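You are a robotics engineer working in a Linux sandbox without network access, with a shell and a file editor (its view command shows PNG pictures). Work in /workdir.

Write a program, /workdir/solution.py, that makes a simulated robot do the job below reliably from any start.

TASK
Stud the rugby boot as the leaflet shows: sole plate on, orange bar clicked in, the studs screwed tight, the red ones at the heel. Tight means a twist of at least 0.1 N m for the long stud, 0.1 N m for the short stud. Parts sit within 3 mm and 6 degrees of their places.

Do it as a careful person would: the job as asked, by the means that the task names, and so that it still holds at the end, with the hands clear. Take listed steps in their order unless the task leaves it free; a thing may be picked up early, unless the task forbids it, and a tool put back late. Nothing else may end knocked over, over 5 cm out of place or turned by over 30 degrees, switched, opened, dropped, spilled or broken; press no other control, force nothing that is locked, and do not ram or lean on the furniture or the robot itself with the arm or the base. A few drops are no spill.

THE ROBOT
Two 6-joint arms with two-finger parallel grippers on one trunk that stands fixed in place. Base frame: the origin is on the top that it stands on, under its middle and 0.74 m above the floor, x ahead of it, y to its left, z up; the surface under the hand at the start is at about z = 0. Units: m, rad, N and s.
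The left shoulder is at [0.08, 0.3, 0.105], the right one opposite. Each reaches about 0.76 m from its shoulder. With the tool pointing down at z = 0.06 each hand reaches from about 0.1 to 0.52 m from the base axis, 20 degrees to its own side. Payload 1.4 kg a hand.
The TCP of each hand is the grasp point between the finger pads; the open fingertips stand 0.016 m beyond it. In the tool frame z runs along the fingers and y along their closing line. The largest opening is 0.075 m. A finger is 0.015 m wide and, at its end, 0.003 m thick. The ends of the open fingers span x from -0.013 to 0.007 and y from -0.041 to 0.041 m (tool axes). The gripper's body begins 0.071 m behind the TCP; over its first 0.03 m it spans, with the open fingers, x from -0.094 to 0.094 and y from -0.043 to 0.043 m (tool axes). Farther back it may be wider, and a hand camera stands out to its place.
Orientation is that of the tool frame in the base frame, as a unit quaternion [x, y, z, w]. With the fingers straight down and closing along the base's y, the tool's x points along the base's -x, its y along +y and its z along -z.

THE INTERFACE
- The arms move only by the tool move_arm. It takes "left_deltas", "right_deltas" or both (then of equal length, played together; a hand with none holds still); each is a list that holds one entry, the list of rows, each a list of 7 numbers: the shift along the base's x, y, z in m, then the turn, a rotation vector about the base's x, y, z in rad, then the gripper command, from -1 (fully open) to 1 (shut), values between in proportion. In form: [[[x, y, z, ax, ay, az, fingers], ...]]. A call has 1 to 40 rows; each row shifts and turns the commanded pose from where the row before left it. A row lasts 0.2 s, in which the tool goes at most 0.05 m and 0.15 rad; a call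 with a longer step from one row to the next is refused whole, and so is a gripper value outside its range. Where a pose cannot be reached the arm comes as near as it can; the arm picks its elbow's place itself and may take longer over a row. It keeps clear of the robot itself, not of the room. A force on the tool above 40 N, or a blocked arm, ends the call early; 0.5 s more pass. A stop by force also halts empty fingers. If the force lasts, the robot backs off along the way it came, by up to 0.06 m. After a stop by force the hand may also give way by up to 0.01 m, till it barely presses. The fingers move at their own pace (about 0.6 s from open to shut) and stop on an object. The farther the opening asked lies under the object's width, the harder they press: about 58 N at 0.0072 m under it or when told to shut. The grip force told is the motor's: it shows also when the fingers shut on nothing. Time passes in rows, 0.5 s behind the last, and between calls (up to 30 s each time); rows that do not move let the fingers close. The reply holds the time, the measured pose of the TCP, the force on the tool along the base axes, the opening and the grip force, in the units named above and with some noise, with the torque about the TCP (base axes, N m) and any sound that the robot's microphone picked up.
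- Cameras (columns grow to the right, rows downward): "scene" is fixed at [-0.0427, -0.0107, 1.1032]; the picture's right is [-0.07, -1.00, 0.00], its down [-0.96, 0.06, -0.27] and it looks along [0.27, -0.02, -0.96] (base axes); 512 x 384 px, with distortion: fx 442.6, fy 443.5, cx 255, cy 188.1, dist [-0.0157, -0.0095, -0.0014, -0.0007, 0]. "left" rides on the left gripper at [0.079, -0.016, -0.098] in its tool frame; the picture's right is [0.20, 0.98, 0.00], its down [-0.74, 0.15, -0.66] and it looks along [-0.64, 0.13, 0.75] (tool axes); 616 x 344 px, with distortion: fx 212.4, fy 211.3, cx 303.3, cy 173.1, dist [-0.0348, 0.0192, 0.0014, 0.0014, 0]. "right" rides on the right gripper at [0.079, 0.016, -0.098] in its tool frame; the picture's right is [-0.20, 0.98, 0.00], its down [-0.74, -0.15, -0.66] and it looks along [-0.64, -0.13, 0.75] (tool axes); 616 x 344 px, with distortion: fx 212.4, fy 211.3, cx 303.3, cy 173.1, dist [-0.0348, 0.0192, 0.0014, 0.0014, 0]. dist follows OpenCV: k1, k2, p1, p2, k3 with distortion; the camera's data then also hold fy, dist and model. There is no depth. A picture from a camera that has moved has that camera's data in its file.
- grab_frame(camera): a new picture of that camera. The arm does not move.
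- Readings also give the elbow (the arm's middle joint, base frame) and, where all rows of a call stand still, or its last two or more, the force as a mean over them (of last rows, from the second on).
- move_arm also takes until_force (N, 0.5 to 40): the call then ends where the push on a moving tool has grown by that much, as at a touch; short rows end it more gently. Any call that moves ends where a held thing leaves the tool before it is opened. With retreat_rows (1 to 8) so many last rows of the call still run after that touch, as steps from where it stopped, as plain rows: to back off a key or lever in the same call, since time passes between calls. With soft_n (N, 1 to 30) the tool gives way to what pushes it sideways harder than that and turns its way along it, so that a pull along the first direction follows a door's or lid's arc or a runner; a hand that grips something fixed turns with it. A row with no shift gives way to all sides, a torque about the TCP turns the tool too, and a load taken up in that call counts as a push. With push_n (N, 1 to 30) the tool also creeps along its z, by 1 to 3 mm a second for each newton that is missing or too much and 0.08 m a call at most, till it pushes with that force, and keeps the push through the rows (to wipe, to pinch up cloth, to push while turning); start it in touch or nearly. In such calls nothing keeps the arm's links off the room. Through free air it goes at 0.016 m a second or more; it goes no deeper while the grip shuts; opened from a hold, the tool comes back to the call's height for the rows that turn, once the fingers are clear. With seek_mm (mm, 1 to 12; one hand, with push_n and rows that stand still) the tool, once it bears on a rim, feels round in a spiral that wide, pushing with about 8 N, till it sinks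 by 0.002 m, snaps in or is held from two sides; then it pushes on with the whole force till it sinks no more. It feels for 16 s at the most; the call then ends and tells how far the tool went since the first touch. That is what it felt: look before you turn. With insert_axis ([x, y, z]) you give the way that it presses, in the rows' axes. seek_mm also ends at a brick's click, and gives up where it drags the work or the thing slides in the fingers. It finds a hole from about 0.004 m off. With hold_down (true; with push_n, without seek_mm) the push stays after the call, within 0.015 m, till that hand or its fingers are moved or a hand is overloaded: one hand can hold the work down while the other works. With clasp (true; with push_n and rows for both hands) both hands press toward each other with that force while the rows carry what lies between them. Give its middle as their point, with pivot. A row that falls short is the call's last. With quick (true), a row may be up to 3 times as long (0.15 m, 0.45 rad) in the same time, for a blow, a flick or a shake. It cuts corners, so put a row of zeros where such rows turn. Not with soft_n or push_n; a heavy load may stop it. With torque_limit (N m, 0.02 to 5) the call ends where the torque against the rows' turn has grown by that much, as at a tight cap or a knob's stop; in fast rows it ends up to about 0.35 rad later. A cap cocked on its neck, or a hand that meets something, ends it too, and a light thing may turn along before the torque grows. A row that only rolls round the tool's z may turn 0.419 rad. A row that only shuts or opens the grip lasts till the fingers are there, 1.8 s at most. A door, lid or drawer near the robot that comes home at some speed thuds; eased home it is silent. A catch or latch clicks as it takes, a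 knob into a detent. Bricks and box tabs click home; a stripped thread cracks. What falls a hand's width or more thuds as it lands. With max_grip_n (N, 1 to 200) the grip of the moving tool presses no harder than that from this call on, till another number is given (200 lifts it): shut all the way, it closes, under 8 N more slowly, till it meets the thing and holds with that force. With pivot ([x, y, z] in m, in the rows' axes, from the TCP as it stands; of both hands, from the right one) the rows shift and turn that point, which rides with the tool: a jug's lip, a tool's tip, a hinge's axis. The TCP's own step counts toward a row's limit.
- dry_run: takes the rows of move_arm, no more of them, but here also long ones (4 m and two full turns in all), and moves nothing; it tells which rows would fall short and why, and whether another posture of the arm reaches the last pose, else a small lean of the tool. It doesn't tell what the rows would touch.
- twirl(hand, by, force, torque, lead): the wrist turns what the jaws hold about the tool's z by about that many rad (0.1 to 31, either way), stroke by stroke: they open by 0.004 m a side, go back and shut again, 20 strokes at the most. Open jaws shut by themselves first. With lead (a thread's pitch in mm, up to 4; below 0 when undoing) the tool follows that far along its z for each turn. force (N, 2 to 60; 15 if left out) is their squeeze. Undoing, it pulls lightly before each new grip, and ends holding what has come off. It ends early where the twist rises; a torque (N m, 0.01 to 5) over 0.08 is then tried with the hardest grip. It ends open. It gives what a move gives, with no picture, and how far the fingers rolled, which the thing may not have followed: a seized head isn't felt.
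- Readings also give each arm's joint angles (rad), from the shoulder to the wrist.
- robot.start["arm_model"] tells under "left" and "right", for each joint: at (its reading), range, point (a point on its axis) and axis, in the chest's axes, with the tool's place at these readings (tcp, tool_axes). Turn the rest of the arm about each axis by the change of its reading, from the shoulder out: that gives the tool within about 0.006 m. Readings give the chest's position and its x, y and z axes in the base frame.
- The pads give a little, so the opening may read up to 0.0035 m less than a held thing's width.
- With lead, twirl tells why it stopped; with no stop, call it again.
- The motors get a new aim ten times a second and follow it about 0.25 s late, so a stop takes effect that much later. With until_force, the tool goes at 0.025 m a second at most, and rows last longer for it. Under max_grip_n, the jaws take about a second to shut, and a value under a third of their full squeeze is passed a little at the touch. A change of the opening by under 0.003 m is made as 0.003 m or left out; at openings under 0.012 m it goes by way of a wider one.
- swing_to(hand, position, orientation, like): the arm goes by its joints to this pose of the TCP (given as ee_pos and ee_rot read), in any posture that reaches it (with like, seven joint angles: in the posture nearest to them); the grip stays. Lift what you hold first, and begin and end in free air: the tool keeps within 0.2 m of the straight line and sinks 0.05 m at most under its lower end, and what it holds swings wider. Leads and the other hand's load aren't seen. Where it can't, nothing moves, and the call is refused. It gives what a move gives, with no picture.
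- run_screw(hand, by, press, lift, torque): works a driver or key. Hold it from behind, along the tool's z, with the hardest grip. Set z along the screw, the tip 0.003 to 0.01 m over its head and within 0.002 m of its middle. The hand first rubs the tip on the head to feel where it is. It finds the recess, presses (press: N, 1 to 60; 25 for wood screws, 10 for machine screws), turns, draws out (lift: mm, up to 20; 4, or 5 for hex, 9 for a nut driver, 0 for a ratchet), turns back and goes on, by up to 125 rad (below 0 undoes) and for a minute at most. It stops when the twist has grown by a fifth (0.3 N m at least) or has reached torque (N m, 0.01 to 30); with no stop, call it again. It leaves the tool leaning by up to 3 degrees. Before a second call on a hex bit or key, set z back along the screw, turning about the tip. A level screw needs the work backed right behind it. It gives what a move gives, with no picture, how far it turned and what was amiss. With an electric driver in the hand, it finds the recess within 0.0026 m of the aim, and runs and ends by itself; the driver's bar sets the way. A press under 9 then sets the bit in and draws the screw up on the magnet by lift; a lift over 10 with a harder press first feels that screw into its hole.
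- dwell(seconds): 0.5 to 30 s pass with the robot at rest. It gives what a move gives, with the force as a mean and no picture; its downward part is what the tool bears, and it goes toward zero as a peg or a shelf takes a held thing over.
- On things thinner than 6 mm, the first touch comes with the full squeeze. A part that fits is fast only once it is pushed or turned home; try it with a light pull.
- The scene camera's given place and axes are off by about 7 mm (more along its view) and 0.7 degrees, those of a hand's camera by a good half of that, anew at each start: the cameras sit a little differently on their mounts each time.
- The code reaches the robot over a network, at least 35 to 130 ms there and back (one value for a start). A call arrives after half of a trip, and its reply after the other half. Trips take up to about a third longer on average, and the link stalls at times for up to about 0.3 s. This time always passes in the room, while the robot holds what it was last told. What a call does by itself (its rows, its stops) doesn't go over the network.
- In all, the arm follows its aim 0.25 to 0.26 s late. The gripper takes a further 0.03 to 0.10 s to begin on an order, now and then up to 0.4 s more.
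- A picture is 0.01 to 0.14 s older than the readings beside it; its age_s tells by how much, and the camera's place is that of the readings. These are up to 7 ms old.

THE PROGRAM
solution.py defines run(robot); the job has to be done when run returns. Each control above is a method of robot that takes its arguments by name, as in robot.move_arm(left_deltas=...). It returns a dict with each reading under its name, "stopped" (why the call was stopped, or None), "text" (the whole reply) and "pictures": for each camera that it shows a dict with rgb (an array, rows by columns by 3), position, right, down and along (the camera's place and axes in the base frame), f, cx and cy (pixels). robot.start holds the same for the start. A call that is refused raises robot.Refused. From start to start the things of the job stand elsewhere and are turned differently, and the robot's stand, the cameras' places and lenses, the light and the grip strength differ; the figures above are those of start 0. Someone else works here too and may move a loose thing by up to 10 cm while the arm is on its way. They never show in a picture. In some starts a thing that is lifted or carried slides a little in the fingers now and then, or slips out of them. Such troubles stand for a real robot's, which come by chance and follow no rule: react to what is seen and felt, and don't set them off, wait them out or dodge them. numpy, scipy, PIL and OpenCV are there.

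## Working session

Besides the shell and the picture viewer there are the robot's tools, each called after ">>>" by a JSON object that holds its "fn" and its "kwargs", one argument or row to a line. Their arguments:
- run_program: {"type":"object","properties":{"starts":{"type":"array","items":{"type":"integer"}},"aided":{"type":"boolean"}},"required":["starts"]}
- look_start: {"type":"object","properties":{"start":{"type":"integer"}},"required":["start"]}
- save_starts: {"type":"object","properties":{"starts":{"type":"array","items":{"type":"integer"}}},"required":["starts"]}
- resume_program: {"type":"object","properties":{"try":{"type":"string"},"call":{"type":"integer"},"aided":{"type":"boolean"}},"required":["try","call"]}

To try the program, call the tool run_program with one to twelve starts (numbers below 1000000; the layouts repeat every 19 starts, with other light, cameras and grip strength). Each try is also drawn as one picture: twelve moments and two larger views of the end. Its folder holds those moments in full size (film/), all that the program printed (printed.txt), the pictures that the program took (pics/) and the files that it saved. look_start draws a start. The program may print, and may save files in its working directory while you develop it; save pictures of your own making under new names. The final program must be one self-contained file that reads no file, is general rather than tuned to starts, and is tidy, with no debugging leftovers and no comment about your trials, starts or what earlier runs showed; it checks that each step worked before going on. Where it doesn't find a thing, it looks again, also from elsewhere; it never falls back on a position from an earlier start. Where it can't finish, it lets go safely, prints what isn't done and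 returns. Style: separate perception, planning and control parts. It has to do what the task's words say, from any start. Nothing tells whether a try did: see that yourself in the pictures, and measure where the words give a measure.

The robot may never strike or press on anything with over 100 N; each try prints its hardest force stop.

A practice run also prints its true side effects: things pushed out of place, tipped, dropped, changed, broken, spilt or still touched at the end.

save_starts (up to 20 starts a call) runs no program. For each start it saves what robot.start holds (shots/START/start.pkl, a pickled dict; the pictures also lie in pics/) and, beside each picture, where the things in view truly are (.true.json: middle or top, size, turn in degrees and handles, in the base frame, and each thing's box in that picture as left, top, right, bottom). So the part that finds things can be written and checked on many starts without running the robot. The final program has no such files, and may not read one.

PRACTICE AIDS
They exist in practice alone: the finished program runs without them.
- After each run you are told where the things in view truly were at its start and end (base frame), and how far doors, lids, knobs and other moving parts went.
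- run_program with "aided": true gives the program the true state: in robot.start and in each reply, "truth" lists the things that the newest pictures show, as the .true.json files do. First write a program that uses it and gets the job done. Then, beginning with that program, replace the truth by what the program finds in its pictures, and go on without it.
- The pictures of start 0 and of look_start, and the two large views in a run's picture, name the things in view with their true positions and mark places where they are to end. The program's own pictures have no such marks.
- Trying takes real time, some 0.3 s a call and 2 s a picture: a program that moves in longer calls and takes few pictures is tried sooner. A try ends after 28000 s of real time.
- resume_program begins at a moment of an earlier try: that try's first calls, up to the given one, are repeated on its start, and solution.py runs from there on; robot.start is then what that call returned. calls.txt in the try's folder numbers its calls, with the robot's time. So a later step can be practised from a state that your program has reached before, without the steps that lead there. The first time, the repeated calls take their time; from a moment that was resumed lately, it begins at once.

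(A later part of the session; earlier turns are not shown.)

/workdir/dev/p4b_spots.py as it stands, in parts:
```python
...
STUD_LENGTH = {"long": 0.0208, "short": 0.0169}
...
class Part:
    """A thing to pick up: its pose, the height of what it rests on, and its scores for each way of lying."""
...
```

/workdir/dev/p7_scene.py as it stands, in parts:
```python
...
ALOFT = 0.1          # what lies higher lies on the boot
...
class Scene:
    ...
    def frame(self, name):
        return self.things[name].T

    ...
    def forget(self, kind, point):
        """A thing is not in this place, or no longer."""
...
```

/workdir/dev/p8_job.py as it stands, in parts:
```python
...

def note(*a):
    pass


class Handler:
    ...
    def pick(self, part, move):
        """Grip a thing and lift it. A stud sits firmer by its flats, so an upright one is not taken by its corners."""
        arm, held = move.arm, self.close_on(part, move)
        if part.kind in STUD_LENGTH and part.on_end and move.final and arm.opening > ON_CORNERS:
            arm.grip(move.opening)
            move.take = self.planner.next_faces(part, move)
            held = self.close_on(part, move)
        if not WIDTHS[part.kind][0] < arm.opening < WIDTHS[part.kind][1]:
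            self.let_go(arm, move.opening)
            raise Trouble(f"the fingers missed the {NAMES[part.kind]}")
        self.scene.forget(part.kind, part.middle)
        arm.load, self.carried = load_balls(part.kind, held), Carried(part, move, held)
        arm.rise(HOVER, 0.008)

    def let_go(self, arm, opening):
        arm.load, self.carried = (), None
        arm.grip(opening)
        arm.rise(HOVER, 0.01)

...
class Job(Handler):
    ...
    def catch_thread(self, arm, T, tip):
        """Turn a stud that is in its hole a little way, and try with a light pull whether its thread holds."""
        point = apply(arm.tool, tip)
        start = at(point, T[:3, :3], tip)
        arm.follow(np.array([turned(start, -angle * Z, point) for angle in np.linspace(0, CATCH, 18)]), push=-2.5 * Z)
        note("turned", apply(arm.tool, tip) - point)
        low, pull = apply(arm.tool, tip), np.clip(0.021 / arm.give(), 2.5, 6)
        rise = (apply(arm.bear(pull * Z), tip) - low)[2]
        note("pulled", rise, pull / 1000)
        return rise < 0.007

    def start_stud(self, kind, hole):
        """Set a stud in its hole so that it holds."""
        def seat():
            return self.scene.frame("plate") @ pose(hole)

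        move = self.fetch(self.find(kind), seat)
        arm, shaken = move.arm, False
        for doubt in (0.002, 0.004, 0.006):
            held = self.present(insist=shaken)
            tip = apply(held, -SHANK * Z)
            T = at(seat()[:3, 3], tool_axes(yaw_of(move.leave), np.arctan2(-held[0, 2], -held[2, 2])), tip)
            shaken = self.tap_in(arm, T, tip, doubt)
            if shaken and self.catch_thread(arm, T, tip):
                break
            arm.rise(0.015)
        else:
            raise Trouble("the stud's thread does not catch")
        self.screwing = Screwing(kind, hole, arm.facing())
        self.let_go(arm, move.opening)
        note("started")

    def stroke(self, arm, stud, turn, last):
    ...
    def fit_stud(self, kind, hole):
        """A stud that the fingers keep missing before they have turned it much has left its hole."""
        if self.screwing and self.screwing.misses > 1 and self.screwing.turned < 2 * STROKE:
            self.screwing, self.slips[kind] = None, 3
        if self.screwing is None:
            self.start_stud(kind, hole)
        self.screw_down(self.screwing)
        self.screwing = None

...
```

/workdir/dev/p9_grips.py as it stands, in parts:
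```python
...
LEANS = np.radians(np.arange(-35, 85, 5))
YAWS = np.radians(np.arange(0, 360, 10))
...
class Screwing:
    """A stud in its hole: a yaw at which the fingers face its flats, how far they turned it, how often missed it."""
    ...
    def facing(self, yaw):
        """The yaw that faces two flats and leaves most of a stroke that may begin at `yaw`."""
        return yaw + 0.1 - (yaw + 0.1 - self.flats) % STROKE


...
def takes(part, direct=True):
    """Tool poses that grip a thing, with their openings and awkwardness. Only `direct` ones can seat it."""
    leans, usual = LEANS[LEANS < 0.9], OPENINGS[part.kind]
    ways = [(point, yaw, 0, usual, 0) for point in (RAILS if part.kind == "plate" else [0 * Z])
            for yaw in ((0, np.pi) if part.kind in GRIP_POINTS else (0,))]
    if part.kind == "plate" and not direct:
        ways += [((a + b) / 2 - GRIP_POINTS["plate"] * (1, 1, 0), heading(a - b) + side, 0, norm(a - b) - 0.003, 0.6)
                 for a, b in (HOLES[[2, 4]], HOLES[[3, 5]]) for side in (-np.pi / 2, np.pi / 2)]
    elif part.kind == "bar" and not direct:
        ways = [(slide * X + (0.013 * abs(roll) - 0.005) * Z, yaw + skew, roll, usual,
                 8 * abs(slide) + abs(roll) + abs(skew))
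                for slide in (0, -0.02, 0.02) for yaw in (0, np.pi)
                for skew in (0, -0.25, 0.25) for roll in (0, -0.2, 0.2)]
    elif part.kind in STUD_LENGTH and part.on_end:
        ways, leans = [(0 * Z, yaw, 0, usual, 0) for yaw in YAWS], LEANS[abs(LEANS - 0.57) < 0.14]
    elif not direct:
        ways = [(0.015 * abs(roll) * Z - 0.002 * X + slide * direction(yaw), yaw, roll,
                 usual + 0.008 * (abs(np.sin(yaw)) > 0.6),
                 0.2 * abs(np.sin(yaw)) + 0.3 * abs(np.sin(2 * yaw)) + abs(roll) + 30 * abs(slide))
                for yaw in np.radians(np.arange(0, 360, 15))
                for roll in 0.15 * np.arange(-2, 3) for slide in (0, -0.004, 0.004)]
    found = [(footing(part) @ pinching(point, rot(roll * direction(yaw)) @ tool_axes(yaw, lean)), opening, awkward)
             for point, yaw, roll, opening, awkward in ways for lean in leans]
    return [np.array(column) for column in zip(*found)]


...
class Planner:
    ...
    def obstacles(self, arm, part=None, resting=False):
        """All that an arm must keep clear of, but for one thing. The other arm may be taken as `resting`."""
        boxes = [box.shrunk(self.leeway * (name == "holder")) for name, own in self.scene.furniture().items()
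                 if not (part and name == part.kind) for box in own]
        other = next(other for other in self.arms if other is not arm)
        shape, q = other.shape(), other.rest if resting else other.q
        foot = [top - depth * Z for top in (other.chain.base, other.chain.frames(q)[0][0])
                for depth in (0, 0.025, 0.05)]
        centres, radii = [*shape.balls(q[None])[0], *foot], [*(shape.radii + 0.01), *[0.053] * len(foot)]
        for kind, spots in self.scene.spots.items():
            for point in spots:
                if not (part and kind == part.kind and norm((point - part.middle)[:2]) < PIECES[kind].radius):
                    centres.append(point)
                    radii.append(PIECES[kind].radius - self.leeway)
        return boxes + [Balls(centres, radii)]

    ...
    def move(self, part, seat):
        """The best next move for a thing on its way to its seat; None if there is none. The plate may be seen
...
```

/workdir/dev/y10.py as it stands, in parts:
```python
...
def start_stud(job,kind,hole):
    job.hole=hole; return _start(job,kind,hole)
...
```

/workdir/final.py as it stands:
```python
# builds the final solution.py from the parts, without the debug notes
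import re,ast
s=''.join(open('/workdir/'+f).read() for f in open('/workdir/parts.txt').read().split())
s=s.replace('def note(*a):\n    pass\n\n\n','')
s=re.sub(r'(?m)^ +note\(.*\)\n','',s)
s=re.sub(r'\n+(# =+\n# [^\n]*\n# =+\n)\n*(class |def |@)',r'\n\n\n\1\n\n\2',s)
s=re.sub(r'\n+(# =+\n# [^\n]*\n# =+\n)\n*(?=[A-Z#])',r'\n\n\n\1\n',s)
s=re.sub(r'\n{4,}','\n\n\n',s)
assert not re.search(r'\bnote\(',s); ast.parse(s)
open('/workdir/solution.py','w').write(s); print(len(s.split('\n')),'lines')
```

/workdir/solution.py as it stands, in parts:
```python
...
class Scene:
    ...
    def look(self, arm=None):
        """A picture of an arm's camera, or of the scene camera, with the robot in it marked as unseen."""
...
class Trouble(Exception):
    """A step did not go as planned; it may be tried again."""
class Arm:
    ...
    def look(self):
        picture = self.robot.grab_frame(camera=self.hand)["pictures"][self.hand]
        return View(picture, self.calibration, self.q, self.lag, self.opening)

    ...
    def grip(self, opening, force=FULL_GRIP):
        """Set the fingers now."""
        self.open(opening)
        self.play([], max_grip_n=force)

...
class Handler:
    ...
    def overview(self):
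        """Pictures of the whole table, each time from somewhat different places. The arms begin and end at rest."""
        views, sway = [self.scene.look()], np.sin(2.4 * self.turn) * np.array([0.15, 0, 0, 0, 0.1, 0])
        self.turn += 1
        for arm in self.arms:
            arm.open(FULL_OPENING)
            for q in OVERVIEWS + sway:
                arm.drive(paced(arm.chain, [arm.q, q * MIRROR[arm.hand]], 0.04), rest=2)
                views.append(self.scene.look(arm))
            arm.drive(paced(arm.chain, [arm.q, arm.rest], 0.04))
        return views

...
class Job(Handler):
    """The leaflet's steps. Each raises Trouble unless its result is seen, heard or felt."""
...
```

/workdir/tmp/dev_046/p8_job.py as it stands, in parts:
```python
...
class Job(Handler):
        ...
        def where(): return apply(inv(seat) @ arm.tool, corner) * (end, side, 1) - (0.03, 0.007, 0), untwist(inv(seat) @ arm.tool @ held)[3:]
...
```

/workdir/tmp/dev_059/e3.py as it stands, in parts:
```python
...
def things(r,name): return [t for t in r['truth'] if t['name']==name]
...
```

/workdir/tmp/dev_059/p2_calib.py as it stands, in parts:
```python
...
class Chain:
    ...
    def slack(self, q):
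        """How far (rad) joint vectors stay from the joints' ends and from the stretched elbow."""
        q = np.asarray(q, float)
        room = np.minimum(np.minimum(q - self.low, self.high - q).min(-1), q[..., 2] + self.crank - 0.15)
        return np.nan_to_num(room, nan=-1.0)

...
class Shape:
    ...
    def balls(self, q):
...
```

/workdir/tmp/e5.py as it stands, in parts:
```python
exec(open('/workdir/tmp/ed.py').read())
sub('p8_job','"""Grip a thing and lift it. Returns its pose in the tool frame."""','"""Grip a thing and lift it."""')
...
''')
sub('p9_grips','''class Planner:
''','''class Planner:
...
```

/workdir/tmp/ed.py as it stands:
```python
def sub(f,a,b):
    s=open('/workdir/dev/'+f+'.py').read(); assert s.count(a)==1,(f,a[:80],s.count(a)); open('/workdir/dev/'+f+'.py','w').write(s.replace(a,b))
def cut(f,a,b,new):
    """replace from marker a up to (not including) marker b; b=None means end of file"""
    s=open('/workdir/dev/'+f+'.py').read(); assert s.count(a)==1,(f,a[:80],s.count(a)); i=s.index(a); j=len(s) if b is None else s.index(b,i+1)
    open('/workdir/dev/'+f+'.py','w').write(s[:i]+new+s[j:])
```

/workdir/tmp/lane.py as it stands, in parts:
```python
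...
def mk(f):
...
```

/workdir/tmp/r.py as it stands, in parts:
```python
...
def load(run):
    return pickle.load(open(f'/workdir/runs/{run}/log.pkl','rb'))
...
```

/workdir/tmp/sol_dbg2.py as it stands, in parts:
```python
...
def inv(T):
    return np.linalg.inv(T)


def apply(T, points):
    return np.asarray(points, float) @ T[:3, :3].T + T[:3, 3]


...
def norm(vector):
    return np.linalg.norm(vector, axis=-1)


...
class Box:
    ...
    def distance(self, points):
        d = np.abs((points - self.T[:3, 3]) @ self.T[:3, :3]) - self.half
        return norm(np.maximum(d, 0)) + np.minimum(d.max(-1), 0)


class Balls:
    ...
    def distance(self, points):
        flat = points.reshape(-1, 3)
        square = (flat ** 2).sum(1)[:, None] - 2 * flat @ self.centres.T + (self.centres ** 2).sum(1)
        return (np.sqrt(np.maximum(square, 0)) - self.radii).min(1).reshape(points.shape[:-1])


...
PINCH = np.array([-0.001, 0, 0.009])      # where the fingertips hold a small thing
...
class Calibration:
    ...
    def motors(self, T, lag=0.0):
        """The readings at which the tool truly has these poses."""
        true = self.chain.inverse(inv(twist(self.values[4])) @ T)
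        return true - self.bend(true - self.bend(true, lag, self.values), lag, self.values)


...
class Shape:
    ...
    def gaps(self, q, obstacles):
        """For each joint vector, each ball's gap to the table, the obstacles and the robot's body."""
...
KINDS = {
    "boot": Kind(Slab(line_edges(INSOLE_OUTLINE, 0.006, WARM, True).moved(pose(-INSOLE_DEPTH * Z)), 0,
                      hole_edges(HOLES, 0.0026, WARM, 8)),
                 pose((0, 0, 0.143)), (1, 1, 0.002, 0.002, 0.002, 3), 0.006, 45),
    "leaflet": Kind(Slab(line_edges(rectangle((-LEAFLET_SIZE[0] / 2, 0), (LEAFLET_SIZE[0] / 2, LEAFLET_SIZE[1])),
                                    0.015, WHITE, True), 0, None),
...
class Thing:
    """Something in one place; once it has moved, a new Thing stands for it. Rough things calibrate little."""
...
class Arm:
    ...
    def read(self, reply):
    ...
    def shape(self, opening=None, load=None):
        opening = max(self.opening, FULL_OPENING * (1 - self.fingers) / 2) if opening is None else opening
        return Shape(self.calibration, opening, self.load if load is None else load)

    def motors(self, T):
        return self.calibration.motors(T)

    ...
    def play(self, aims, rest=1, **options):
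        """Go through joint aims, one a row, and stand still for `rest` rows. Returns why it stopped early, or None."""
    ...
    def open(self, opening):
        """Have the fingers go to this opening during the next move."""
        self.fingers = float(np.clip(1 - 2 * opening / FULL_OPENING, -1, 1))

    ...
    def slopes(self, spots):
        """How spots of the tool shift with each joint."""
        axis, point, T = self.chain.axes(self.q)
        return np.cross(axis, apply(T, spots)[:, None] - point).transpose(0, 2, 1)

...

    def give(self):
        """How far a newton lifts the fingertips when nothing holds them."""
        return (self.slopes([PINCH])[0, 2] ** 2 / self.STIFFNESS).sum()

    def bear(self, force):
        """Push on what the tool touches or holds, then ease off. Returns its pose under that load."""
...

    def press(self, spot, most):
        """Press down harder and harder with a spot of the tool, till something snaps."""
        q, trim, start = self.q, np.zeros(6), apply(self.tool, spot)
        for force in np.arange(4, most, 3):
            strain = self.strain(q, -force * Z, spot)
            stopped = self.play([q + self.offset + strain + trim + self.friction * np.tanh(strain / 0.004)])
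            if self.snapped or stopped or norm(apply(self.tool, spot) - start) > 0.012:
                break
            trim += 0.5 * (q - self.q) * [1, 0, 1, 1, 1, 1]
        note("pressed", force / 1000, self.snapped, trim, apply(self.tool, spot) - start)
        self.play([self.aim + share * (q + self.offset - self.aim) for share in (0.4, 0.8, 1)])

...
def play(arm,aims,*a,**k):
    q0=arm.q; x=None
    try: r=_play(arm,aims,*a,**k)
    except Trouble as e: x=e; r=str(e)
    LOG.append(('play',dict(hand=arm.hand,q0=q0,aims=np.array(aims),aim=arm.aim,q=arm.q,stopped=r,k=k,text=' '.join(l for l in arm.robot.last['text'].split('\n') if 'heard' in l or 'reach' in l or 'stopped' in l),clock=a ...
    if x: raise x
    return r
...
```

```bash
cd /workdir; sed -n 1,75p dev/p2_calib.py; ./mk; python - <<'E'
import pickle,sys,numpy as np
sys.path.insert(0,'/workdir/tmp'); sys.path.insert(0,'/workdir')
from lane import *
for run in ('062_start214','062_start226','061_start214'):
    f=f'/workdir/runs/{run}/log.pkl'; L=pickle.load(open(f,'rb')); job=mk(f)
    for k,e in L:
        if k=='play' and e['stopped'] and 'reach' in e['stopped']:
            arm=job.arms[e['hand']=='right']; obs=job.planner.obstacles(arm,None,True); sh=arm.shape(e['opening'],())
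            print(run,int(e['clock']),e['hand'],'q',e['q'],'last aim',e['aims'][-1], 'hand balls',len(sh.tool))
            for q in (e['q'],e['aims'][-1]):
                b=sh.balls(q[None])[0]; d=np.array([o.distance(b)-sh.radii for o in obs]); order=np.argsort(d.min(1))[:3]
                print('    ',[(int(i),type(obs[i]).__name__,int(d[i].argmin()),round(d[i].min()*1e3,1)) for i in order],'slack',arm.chain.slack(q).round(3))
E
```

```text
# ======================================================================================
# The robot's model
# ======================================================================================

HANDS = ("left", "right")
FULL_OPENING = 0.075
PINCH = np.array([-0.001, 0, 0.009])      # where the fingertips hold a small thing
TIP_CORNERS = np.array([(0.005, 0, 0.0168), (-0.0073, 0, 0.0118)])
TIP_HEEL = np.array([-0.012, 0, 0.013])     # what meets the table first when the tool leans back
# Balls (x, y, z, radius) in the tool frame; a finger's y counts from its pad.
FINGER_BALLS = np.array([
    (0.004, 0.0015, 0.014, 0.002), (-0.005, 0.0015, 0.0105, 0.002), (0.003, 0.002, 0.003, 0.004),
    (-0.011, 0.002, 0.003, 0.004), (-0.020, 0.003, -0.005, 0.005), (0.002, 0.004, -0.010, 0.006),
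    (-0.031, 0.004, -0.016, 0.006), (-0.001, 0.007, -0.025, 0.008), (-0.044, 0.006, -0.029, 0.008),
    (-0.003, 0.010, -0.045, 0.012), (-0.064, 0.009, -0.046, 0.010), (-0.092, 0.011, -0.062, 0.012),
    (-0.020, 0.008, -0.032, 0.011), (-0.035, 0.011, -0.052, 0.014)])
BODY_BALLS = np.array(
    [(x, y, -0.073, 0.016) for x in (-0.088, -0.06, -0.03, -0.004) for y in (-0.034, 0, 0.034)]
    + [(-0.044, 0, z, 0.035) for z in (-0.105, -0.14, -0.175)] + [(-0.09, 0, -0.098, 0.02)])
MAST = Box(pose(), (-0.1, -0.045, 0), (0.04, 0.045, 1.2))
FOOT = [Box(flat_pose(0, 0, yaw), (-0.051, -0.021, 0), (0.051, 0.021, 0.045)) for yaw in np.arange(4) * np.pi / 4]
CLAMPS = [Box(pose((0.06, y, 0)), (-x, -0.108, 0), (x, 0.108, z)) for y in (-0.3, 0.3)
          for x, z in ((0.046, 0.02), (0.037, 0.058))]
GUARD = 0.003          # what the robot keeps between its hand and its body, going by its motors


def at(point, rotation, spot=PINCH):
    """The tool's pose with this rotation that brings `spot` (tool frame) to a point."""
    return pose(np.asarray(point) - rotation @ spot, rotation)


def lowest(tool):
    """The height of the fingertips' lowest point."""
    return apply(tool, [TIP_HEEL, *TIP_CORNERS])[:, 2].min()


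def pinching(point, rotation):
    """The tool's pose with the fingertips reaching down to a point and their pinch straight above it."""
    T = at(point, rotation)
    return shifted(T, (point[2] - apply(T, TIP_CORNERS)[:, 2].min()) * Z)


class Chain:
    """One arm as its motors see it. Joint vectors are yaw, three pitches, wrist swing, roll."""

    JOINTS = [0, 1, 3, 4, 5, 6]
    TOOL_DOWN = np.diag([-1.0, 1.0, -1.0])

    def __init__(self, model, chest):
        at = np.array(model["at"])[self.JOINTS]
        point = np.array(model["point"])[self.JOINTS] + chest
        axis = np.array(model["axis"])[self.JOINTS]
        side = np.sign(axis[0, 2])
        self.sign = np.array([side, 1, 1, 1, -side, -side])
        self.zero = np.array([0, 0, 0, 0, np.pi / 2, 0])
        ends = (np.array(model["range"])[self.JOINTS].T - self.zero) * self.sign
        self.low, self.high = ends.min(0), ends.max(0)
        self.base = np.array([point[0, 0], point[0, 1], point[1, 2]])
        wrist = point[4] + axis[4] * np.dot(point[5] - point[4], axis[4])
        self.shoulder = norm(point[1, :2] - point[0, :2])
        self.upper, self.fore, self.neck = norm(np.diff([*point[1:4], wrist], axis=0))
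        self.crank = np.arccos((point[3, 2] - point[2, 2]) / self.fore) - at[1] - at[2]
        self.tcp = np.array(model["tool_axes"]) @ (np.array(model["tcp"]) + chest - wrist) * [1, 0, 1]

    def frames(self, q):
        """Joint points (shoulder, elbow, neck, wrist), the neck's axes and the tool's pose."""
        q = np.asarray(q, float)
        yaw = spin(2, q[..., 0])
        out, pitch = yaw[..., 0], np.cumsum(q[..., 1:4], axis=-1) + [0, self.crank, 0]
        points = [self.base + self.shoulder * out]
        for k, length in enumerate((self.upper, self.fore, self.neck)):
            angle = pitch[..., k, None]
            points.append(points[-1] + length * (np.sin(angle) * out + np.cos(angle) * Z))
062_start214 481 left q [-1.4177  0.7849  1.0353  0.9223  0.159   1.274 ] last aim [-1.431   0.8072  1.0964  0.872   0.1771  1.297 ] hand balls 47
     [(20, 'Balls', 40, np.float64(8.8)), (15, 'Box', 0, np.float64(18.2)), (0, 'Box', 51, np.float64(18.8))] slack 0.614
     [(15, 'Box', 15, np.float64(3.1)), (20, 'Balls', 40, np.float64(6.6)), (6, 'Box', 23, np.float64(11.3))] slack 0.664
062_start214 518 left q [-1.3929  0.8127  1.0345  0.9286  0.0732  1.2531] last aim [-1.4079  0.8416  1.049   0.9038  0.0871  1.2724] hand balls 47
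     [(15, 'Box', 1, np.float64(10.4)), (20, 'Balls', 40, np.float64(14.5)), (5, 'Box', 14, np.float64(18.8))] slack 0.607
     [(15, 'Box', 15, np.float64(1.2)), (20, 'Balls', 40, np.float64(7.8)), (5, 'Box', 16, np.float64(8.3))] slack 0.632
062_start214 553 right q [ 0.8741 -0.365   2.368   1.3879 -0.2011 -0.759 ] last aim [ 0.8674 -0.393   2.2323  1.536  -0.2012 -0.7535] hand balls 47
     [(6, 'Box', 2, np.float64(10.7)), (5, 'Box', 0, np.float64(31.1)), (15, 'Box', 1, np.float64(46.8))] slack 0.148
     [(6, 'Box', 0, np.float64(32.9)), (5, 'Box', 0, np.float64(68.1)), (15, 'Box', 0, np.float64(79.7))] slack -0.0
062_start214 574 left q [-1.4304  0.7919  0.9197  1.0248  0.1884  1.309 ] last aim [-1.4413  0.8466  0.8803  1.0153  0.169   1.3194] hand balls 47
     [(20, 'Balls', 40, np.float64(1.3)), (0, 'Box', 51, np.float64(15.0)), (6, 'Box', 14, np.float64(28.8))] slack 0.511
     [(20, 'Balls', 40, np.float64(-9.5)), (0, 'Box', 51, np.float64(13.7)), (6, 'Box', 16, np.float64(16.0))] slack 0.49
062_start226 689 left q [-1.2808  1.0783  0.5967  1.1891 -0.7769 -1.15  ] last aim [-1.2919  1.083   0.6499  1.1166 -0.7935 -1.1993] hand balls 47
     [(20, 'Balls', 25, np.float64(10.0)), (5, 'Box', 14, np.float64(11.7)), (6, 'Box', 18, np.float64(12.9))] slack 0.207
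     [(20, 'Balls', 11, np.float64(1.2)), (5, 'Box', 15, np.float64(2.0)), (6, 'Box', 20, np.float64(6.5))] slack 0.26
062_start226 729 left q [-1.3507  0.9843  0.5713  1.1823 -0.1007  0.8529] last aim [-1.3845  1.043   0.5212  1.1507 -0.1103  0.7045] hand balls 47
     [(20, 'Balls', 40, np.float64(9.9)), (6, 'Box', 14, np.float64(26.3)), (8, 'Box', 56, np.float64(30.4))] slack 0.181
     [(20, 'Balls', 40, np.float64(-6.9)), (6, 'Box', 14, np.float64(7.5)), (0, 'Box', 60, np.float64(22.8))] slack 0.131
062_start226 733 left q [-1.3496  0.9842  0.5782  1.1831 -0.101   0.852 ] last aim [-1.3511  0.8929  0.5721  1.1821 -0.1008  0.852 ] hand balls 47
     [(20, 'Balls', 14, np.float64(10.0)), (6, 'Box', 14, np.float64(23.8)), (8, 'Box', 56, np.float64(30.4))] slack 0.188
     [(20, 'Balls', 14, np.float64(9.4)), (0, 'Box', 60, np.float64(32.3)), (8, 'Box', 56, np.float64(34.3))] slack 0.182
061_start214 369 left q [-1.4241  0.7819  1.0587  0.9128  0.1692  1.29  ] last aim [-1.4351  0.8042  1.1149  0.8595  0.1872  1.3095] hand balls 47
     [(20, 'Balls', 40, np.float64(10.0)), (15, 'Box', 1, np.float64(16.2)), (0, 'Box', 51, np.float64(17.2))] slack 0.623
     [(15, 'Box', 15, np.float64(0.0)), (20, 'Balls', 40, np.float64(6.9)), (6, 'Box', 23, np.float64(8.4))] slack 0.676
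```

```bash
cd /workdir; python - <<'E'
exec(open('/workdir/tmp/ed.py').read())
sub('p9_grips','[*(shape.radii + 0.01), *[0.053] * len(foot)]','[*(shape.radii + 0.02), *[0.066] * len(foot)]')
sub('p9_grips','''        ways, leans = [(0 * Z, yaw, 0, usual, 0) for yaw in YAWS], LEANS[abs(LEANS - 0.57) < 0.14]
''','''        ways = [(0 * Z, yaw, 0, usual, 0) for yaw in YAWS]
        leans = LEANS[abs(LEANS - 0.57) < 0.14] if direct else leans
''')
E
./mk; cat > tmp/hard.py <<'E'
import pickle,sys,numpy as np
sys.path.insert(0,'/workdir/tmp'); sys.path.insert(0,'/workdir')
from lane import *
def case(run,clock):
    f=f'/workdir/runs/{run}/log.pkl'; L=pickle.load(open(f,'rb')); job=mk(f)
    e=[e for k,e in L if k=='note' and e['tag']=='plan' and abs(e['clock']-clock)<2][0]; p=e['a'][0]
    for k,T in e['things'].items(): job.scene.things[k]=Thing(k,T,KINDS[k].spread)
    job.arms[0].calibration.values=[x for k,x in L if k=='view' and x['hand']=='left' and x['clock']<=clock+2][-1]['values']
    job.arms[1].calibration.values=[x for k,x in L if k=='view' and x['hand']=='right' and x['clock']<=clock+2][-1]['values']
    return job,Part(p['kind'],p['T'],p['ground'])
if __name__=='__main__':
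  for run,clock in (('062_start214',462),('062_start226',674),('062_start218',1086),('062_start221',1626),('062_start223',1276),('062_start227',1283),('062_start230',1313),('062_start232',1426)):
    job,part=case(run,clock); P=job.planner; print(run,part.middle,apply(inv(job.scene.frame('boot')),part.middle),'tilt %.0f'%np.degrees(part.tilt))
    tools,op,awk=takes(part,False)
    for P.leeway in (0,0.004,0.008) if part.kind=='long' else (0,):
        for arm in job.arms:
            ease=P.ease(arm,tools,op,part); m=ease*(1-np.minimum(awk,0.8)); k=np.argmax(np.where(ease>0,m,ease)); q=arm.motors(tools[k]); sh=arm.shape(op[k],()); obs=P.obstacles(arm,part,True)
            if np.isnan(q).any(): print('   ',arm.hand,'none'); continue
            g=sh.gaps(q,obs)[0]/sh.margins; b=g.argmin(); d=[o.distance(sh.balls(q[None])[0])[b] for o in obs]
            print('   ',P.leeway,arm.hand,'ease %.2f awk %.2f'%(ease[k],awk[k]),'n>0',(ease>0).sum(),tools[k][:3,2],'slack %.2f'%arm.chain.slack(q),'ball',b,'%.2f'%g[b],'obs',int(np.argmin(d)))
E
python tmp/hard.py
```

```text
062_start214 [ 0.1323 -0.2313  0.0082] [ 0.2795 -0.1897 -0.1325] tilt 100
    0 left ease 0.25 awk 0.62 n>0 6 [ 0.0393 -0.3366 -0.9408] slack 0.61 ball 3 0.25 obs 15
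    0 right ease 0.26 awk 0.64 n>0 5 [-0.047  -0.2918 -0.9553] slack 0.38 ball 4 0.26 obs 15
    0.004 left ease 0.25 awk 0.50 n>0 13 [ 0.0393 -0.3366 -0.9408] slack 0.59 ball 3 0.25 obs 15
    0.004 right ease 0.37 awk 0.64 n>0 20 [-0.047  -0.2918 -0.9553] slack 0.38 ball 4 0.37 obs 15
    0.008 left ease 0.49 awk 0.50 n>0 20 [ 0.0393 -0.3366 -0.9408] slack 0.59 ball 40 0.49 obs 20
    0.008 right ease 0.45 awk 0.61 n>0 41 [-0.1949 -0.1177 -0.9737] slack 0.42 ball 40 0.51 obs 6
062_start226 [ 0.1373 -0.2575  0.0081] [ 0.3053 -0.1878 -0.1331] tilt 100
    0 left ease 0.49 awk 0.35 n>0 15 [-0.5841 -0.5049 -0.6356] slack 0.65 ball 14 0.49 obs 5
    0 right ease 0.47 awk 0.32 n>0 14 [-0.3765  0.1919 -0.9063] slack 0.40 ball 11 0.74 obs 11
    0.004 left ease 0.49 awk 0.35 n>0 15 [-0.5841 -0.5049 -0.6356] slack 0.65 ball 14 0.49 obs 5
    0.004 right ease 0.47 awk 0.32 n>0 14 [-0.3765  0.1919 -0.9063] slack 0.40 ball 11 0.74 obs 11
    0.008 left ease 0.49 awk 0.35 n>0 16 [-0.5841 -0.5049 -0.6356] slack 0.65 ball 14 0.49 obs 5
    0.008 right ease 0.47 awk 0.32 n>0 16 [-0.3765  0.1919 -0.9063] slack 0.40 ball 11 0.74 obs 11
062_start218 [0.4202 0.0277 0.0086] [ 0.0162  0.059  -0.1335] tilt 105
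    0 left ease -0.01 awk 0.15 n>0 0 [-0.1359 -0.1062 -0.985 ] slack 0.19 ball 16 -4.90 obs 13
    0 right ease -0.00 awk 0.71 n>0 0 [-0.319   0.4062 -0.8563] slack 0.19 ball 14 -2.58 obs 13
062_start221 [ 0.4406 -0.0654  0.014 ] [ 0.0632  0.0705 -0.1278] tilt 0
    0 left ease -0.07 awk 0.00 n>0 0 [-0.0885 -0.2432 -0.9659] slack 0.21 ball 42 -2.72 obs 13
    0 right ease 0.08 awk 0.00 n>0 1 [-0.2198  0.262  -0.9397] slack 0.20 ball 40 0.08 obs 13
062_start223 [ 0.446  -0.1601  0.0138] [ 0.0545  0.0739 -0.1279] tilt 0
    0 left ease -0.05 awk 0.00 n>0 0 [-0.0996 -0.5649 -0.8192] slack -0.01 ball 42 -2.45 obs 12
    0 right ease 0.48 awk 0.00 n>0 4 [-0.2868  0.4967 -0.8192] slack 0.21 ball 48 0.48 obs 16
062_start227 [ 0.4492 -0.0497  0.0139] [ 0.0448  0.0748 -0.1278] tilt 0
    0 left ease -0.05 awk 0.00 n>0 0 [-0.0302 -0.171  -0.9848] slack 0.06 ball 42 -3.16 obs 12
    0 right ease -0.02 awk 0.00 n>0 0 [-0.0755  0.0436 -0.9962] slack 0.19 ball 28 -1.28 obs 18
062_start230 [ 0.3389 -0.1439  0.0141] [ 0.0552  0.0739 -0.1282] tilt 0
    0 left ease -0.06 awk 0.00 n>0 0 [ 0.3214 -0.117  -0.9397] slack 0.34 ball 42 -4.83 obs 12
    0 right ease 1.13 awk 0.00 n>0 20 [-0.0996  0.5649 -0.8192] slack 0.61 ball 11 1.13 obs 16
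062_start232 [ 0.4452 -0.0183  0.0086] [ 0.0138  0.0713 -0.1334] tilt 90
    0 left ease -0.00 awk 0.64 n>0 0 [ 0.0012 -0.307  -0.9517] slack 0.00 ball 10 -6.18 obs 12
    0 right ease -0.00 awk 0.49 n>0 0 [-0.0506  0.1649 -0.985 ] slack 0.21 ball 28 -1.51 obs 19
```

```bash
cd /workdir; python - <<'E'
exec(open('/workdir/tmp/ed.py').read())
cut('p6_arm','    def give(self):','    def press(self','''    def anchored(self):
        """Whether what the fingers grip withstands a light pull, one that would lift them by two centimetres."""
        q, low = self.q, apply(self.tool, PINCH)
        give = (self.slopes([PINCH])[0, 2] ** 2 / self.STIFFNESS).sum()
        strain = self.strain(q, np.clip(0.021 / give, 2.5, 6) * Z)
        lead = strain + self.friction * np.tanh(strain / 0.004)
        self.play([q + self.offset + share * lead for share in (0.5, 1)], 2)
        rise = (apply(self.tool, PINCH) - low)[2]
        note("pulled", rise, 0.021 / give / 1000)
        self.play([q + self.offset])
        return rise < 0.007

''')
sub('p8_job','''        low, pull = apply(arm.tool, tip), np.clip(0.021 / arm.give(), 2.5, 6)
        rise = (apply(arm.bear(pull * Z), tip) - low)[2]
        note("pulled", rise, pull / 1000)
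        return rise < 0.007
''','''        return arm.anchored()
''')
sub('p8_job','''def note(*a):
''','''class Anchored(Trouble):
    """A stud that seemed loose has dropped into a hole, and the thread holds it."""

    def __init__(self, point, flats):
        super().__init__("a stud is caught in the wrong hole")
        self.point, self.flats = point, flats


def note(*a):
''')
sub('p8_job','''        self.scene.forget(part.kind, part.middle)
        arm.load, self.carried''','''        if part.kind in STUD_LENGTH and part.ground > ALOFT and arm.anchored():
            stud = Anchored(part.middle, arm.facing())
            self.let_go(arm, move.opening)
            raise stud
        self.scene.forget(part.kind, part.middle)
        arm.load, self.carried''')
sub('p8_job','''        if self.screwing is None:
            self.start_stud(kind, hole)
''','''        try:
            self.screwing = self.screwing or self.start_stud(kind, hole)
        except Anchored as stud:
            if norm((stud.point - apply(self.scene.frame("plate"), hole))[:2]) > 0.02:
                raise
            self.screwing = Screwing(kind, hole, stud.flats)
''')
sub('p8_job','''        self.screwing = Screwing(kind, hole, arm.facing())
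        self.let_go(arm, move.opening)
        note("started")
''','''        self.screwing = Screwing(kind, hole, arm.facing())
        self.let_go(arm, move.opening)
        note("started")
''')
sub('p8_job','''            self.screwing = self.screwing or self.start_stud(kind, hole)
''','''            if self.screwing is None:
                self.start_stud(kind, hole)
''')
E
grep -n "bear(\|give(" dev/p*.py; ./mk; python - <<'E'
import pickle,sys,glob,numpy as np
sys.path.insert(0,'/workdir/tmp'); sys.path.insert(0,'/workdir')
from lane import *
for f in sorted(glob.glob('/workdir/runs/06[12]*/log.pkl')):
    L=pickle.load(open(f,'rb'))
    for k,e in L:
        if k=='play' and e['stopped'] and 'reach' in e['stopped']:
            print(f[14:26],int(e['clock']),e['tag'],e['hand'],'q0',e['q0'].round(2),'q',e['q'].round(2),'aim',e['aims'][-1].round(2),e['text'][:150])
E
```

```text
061_start214 369 plan left q0 [-1.42  0.78  0.96  0.99  0.16  1.27] q [-1.42  0.78  1.06  0.91  0.17  1.29] aim [-1.44  0.8   1.11  0.86  0.19  1.31] 
061_start218 2697 overview right q0 [ 0.57 -0.16  1.19  1.54 -0.72  1.77] q [ 0.57 -0.17  1.19  1.54 -0.72  1.77] aim [-0.71 -0.5   1.51  1.3   0.01 -0.  ] 
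061_start226 391 plan left q0 [-1.14  0.87  1.08  0.96 -0.62  1.92] q [-1.35  1.    0.52  1.2  -0.1   0.89] aim [-1.38  1.05  0.51  1.15 -0.11  0.71] 
061_start226 394 trouble left q0 [-1.35  1.    0.53  1.2  -0.1   0.89] q [-1.35  1.    0.54  1.2  -0.1   0.89] aim [-1.35  0.91  0.53  1.2  -0.1   0.89] 
061_start226 439 plan left q0 [-1.28  1.11  0.45  1.28 -0.78 -1.16] q [-1.28  1.11  0.51  1.25 -0.79 -1.18] aim [-1.29  1.13  0.57  1.18 -0.8  -1.22] 
061_start226 472 plan left q0 [-1.15  0.89  1.06  0.98 -0.61  1.93] q [-1.37  0.7   0.94  0.88 -0.03  0.93] aim [-1.42  0.81  0.99  0.8   0.04  0.75] 
061_start226 4123 overview right q0 [-0.43 -0.21  1.32  1.49  0.45 -1.8 ] q [ 0.55 -0.19  1.2   1.52 -0.56  1.53] aim [ 0.62 -0.18  1.17  1.52 -0.65  1.81] 
061_start227 693 overview left q0 [-0.68 -0.41  1.34  1.49 -0.08  0.01] q [-0.5  -0.03  1.17  1.54 -0.74  1.73] aim [-0.48  0.    1.14  1.51 -0.82  1.91] 
061_start231 3648 overview right q0 [-0.37 -0.21  1.32  1.48  0.48 -1.79] q [ 0.59 -0.19  1.22  1.52 -0.51  1.49] aim [ 0.69 -0.18  1.17  1.53 -0.62  1.81] 
061_start232 3076 overview left q0 [-0.24  0.01  1.13  1.54 -0.66  1.88] q [-0.21  0.01  1.14  1.54 -0.66  1.88] aim [ 0.44 -0.21  1.32  1.49 -0.42  1.79] 
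062_start214 481 plan left q0 [-1.42  0.79  0.97  0.98  0.16  1.27] q [-1.42  0.78  1.04  0.92  0.16  1.27] aim [-1.43  0.81  1.1   0.87  0.18  1.3 ] 
062_start214 518 plan left q0 [-1.39  0.81  0.91  1.05  0.06  1.25] q [-1.39  0.81  1.03  0.93  0.07  1.25] aim [-1.41  0.84  1.05  0.9   0.09  1.27] 
062_start214 553 trouble right q0 [ 0.87 -0.36  2.4   1.36 -0.2  -0.76] q [ 0.87 -0.36  2.37  1.39 -0.2  -0.76] aim [ 0.87 -0.39  2.23  1.54 -0.2  -0.75] right hand out of reach, approached as far as the arm can: row 2 (row 2: the arm would meet the robot's body; short by 0.007 m and 0.0 rad)
062_start214 574 plan left q0 [ 0.71 -0.5   1.5   1.31 -0.02 -0.01] q [-1.43  0.79  0.92  1.02  0.19  1.31] aim [-1.44  0.85  0.88  1.02  0.17  1.32] 
062_start226 689 plan left q0 [-1.28  1.08  0.52  1.25 -0.78 -1.14] q [-1.28  1.08  0.6   1.19 -0.78 -1.15] aim [-1.29  1.08  0.65  1.12 -0.79 -1.2 ] 
062_start226 729 plan left q0 [-1.15  0.86  1.08  0.96 -0.62  1.93] q [-1.35  0.98  0.57  1.18 -0.1   0.85] aim [-1.38  1.04  0.52  1.15 -0.11  0.7 ] 
062_start226 733 trouble left q0 [-1.35  0.98  0.57  1.18 -0.1   0.85] q [-1.35  0.98  0.58  1.18 -0.1   0.85] aim [-1.35  0.89  0.57  1.18 -0.1   0.85] Traceback (most recent call last):
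  File "<stdin>", line 8, in <module>
IndexError: index -1 is out of bounds for axis 0 with size 0
```

```bash
cd /workdir; python - <<'E'
exec(open('/workdir/tmp/ed.py').read())
sub('p8_job','''        views, sway = [self.scene.look()], np.sin(2.4 * self.turn) * np.array([0.15, 0, 0, 0, 0.1, 0])
''','''        views, phase = [self.scene.look()], np.sin(2.4 * self.turn)
        sway = np.array([0.15 * phase, 0, 0, -0.07 * abs(phase), 0, 0])
''')
E
cat > dev/y11.py <<'E'

# forced fault: the second red stud is let go once it is in its hole, before the program knows that it has caught
_catch=Job.catch_thread; DONE=[]
def catch_thread(job,arm,T,tip):
    r=_catch(job,arm,T,tip)
    if r: DONE.append(1)
    if r and len(DONE) in (2,6):
        arm.load=(); arm.grip(0.03)
        raise Trouble('(dropped on purpose)')
    return r
Job.catch_thread=catch_thread
E
./mk dev/y11.py; python final.py; python tmp/lint.py; cp solution.py tmp/sol_final3.py; ./mk dev/y11.py
```

```text
2496 lines
unused def run
unused arg camera q
unused arg camera lag
unused arg seen_from eye
undefined set()
long []
```

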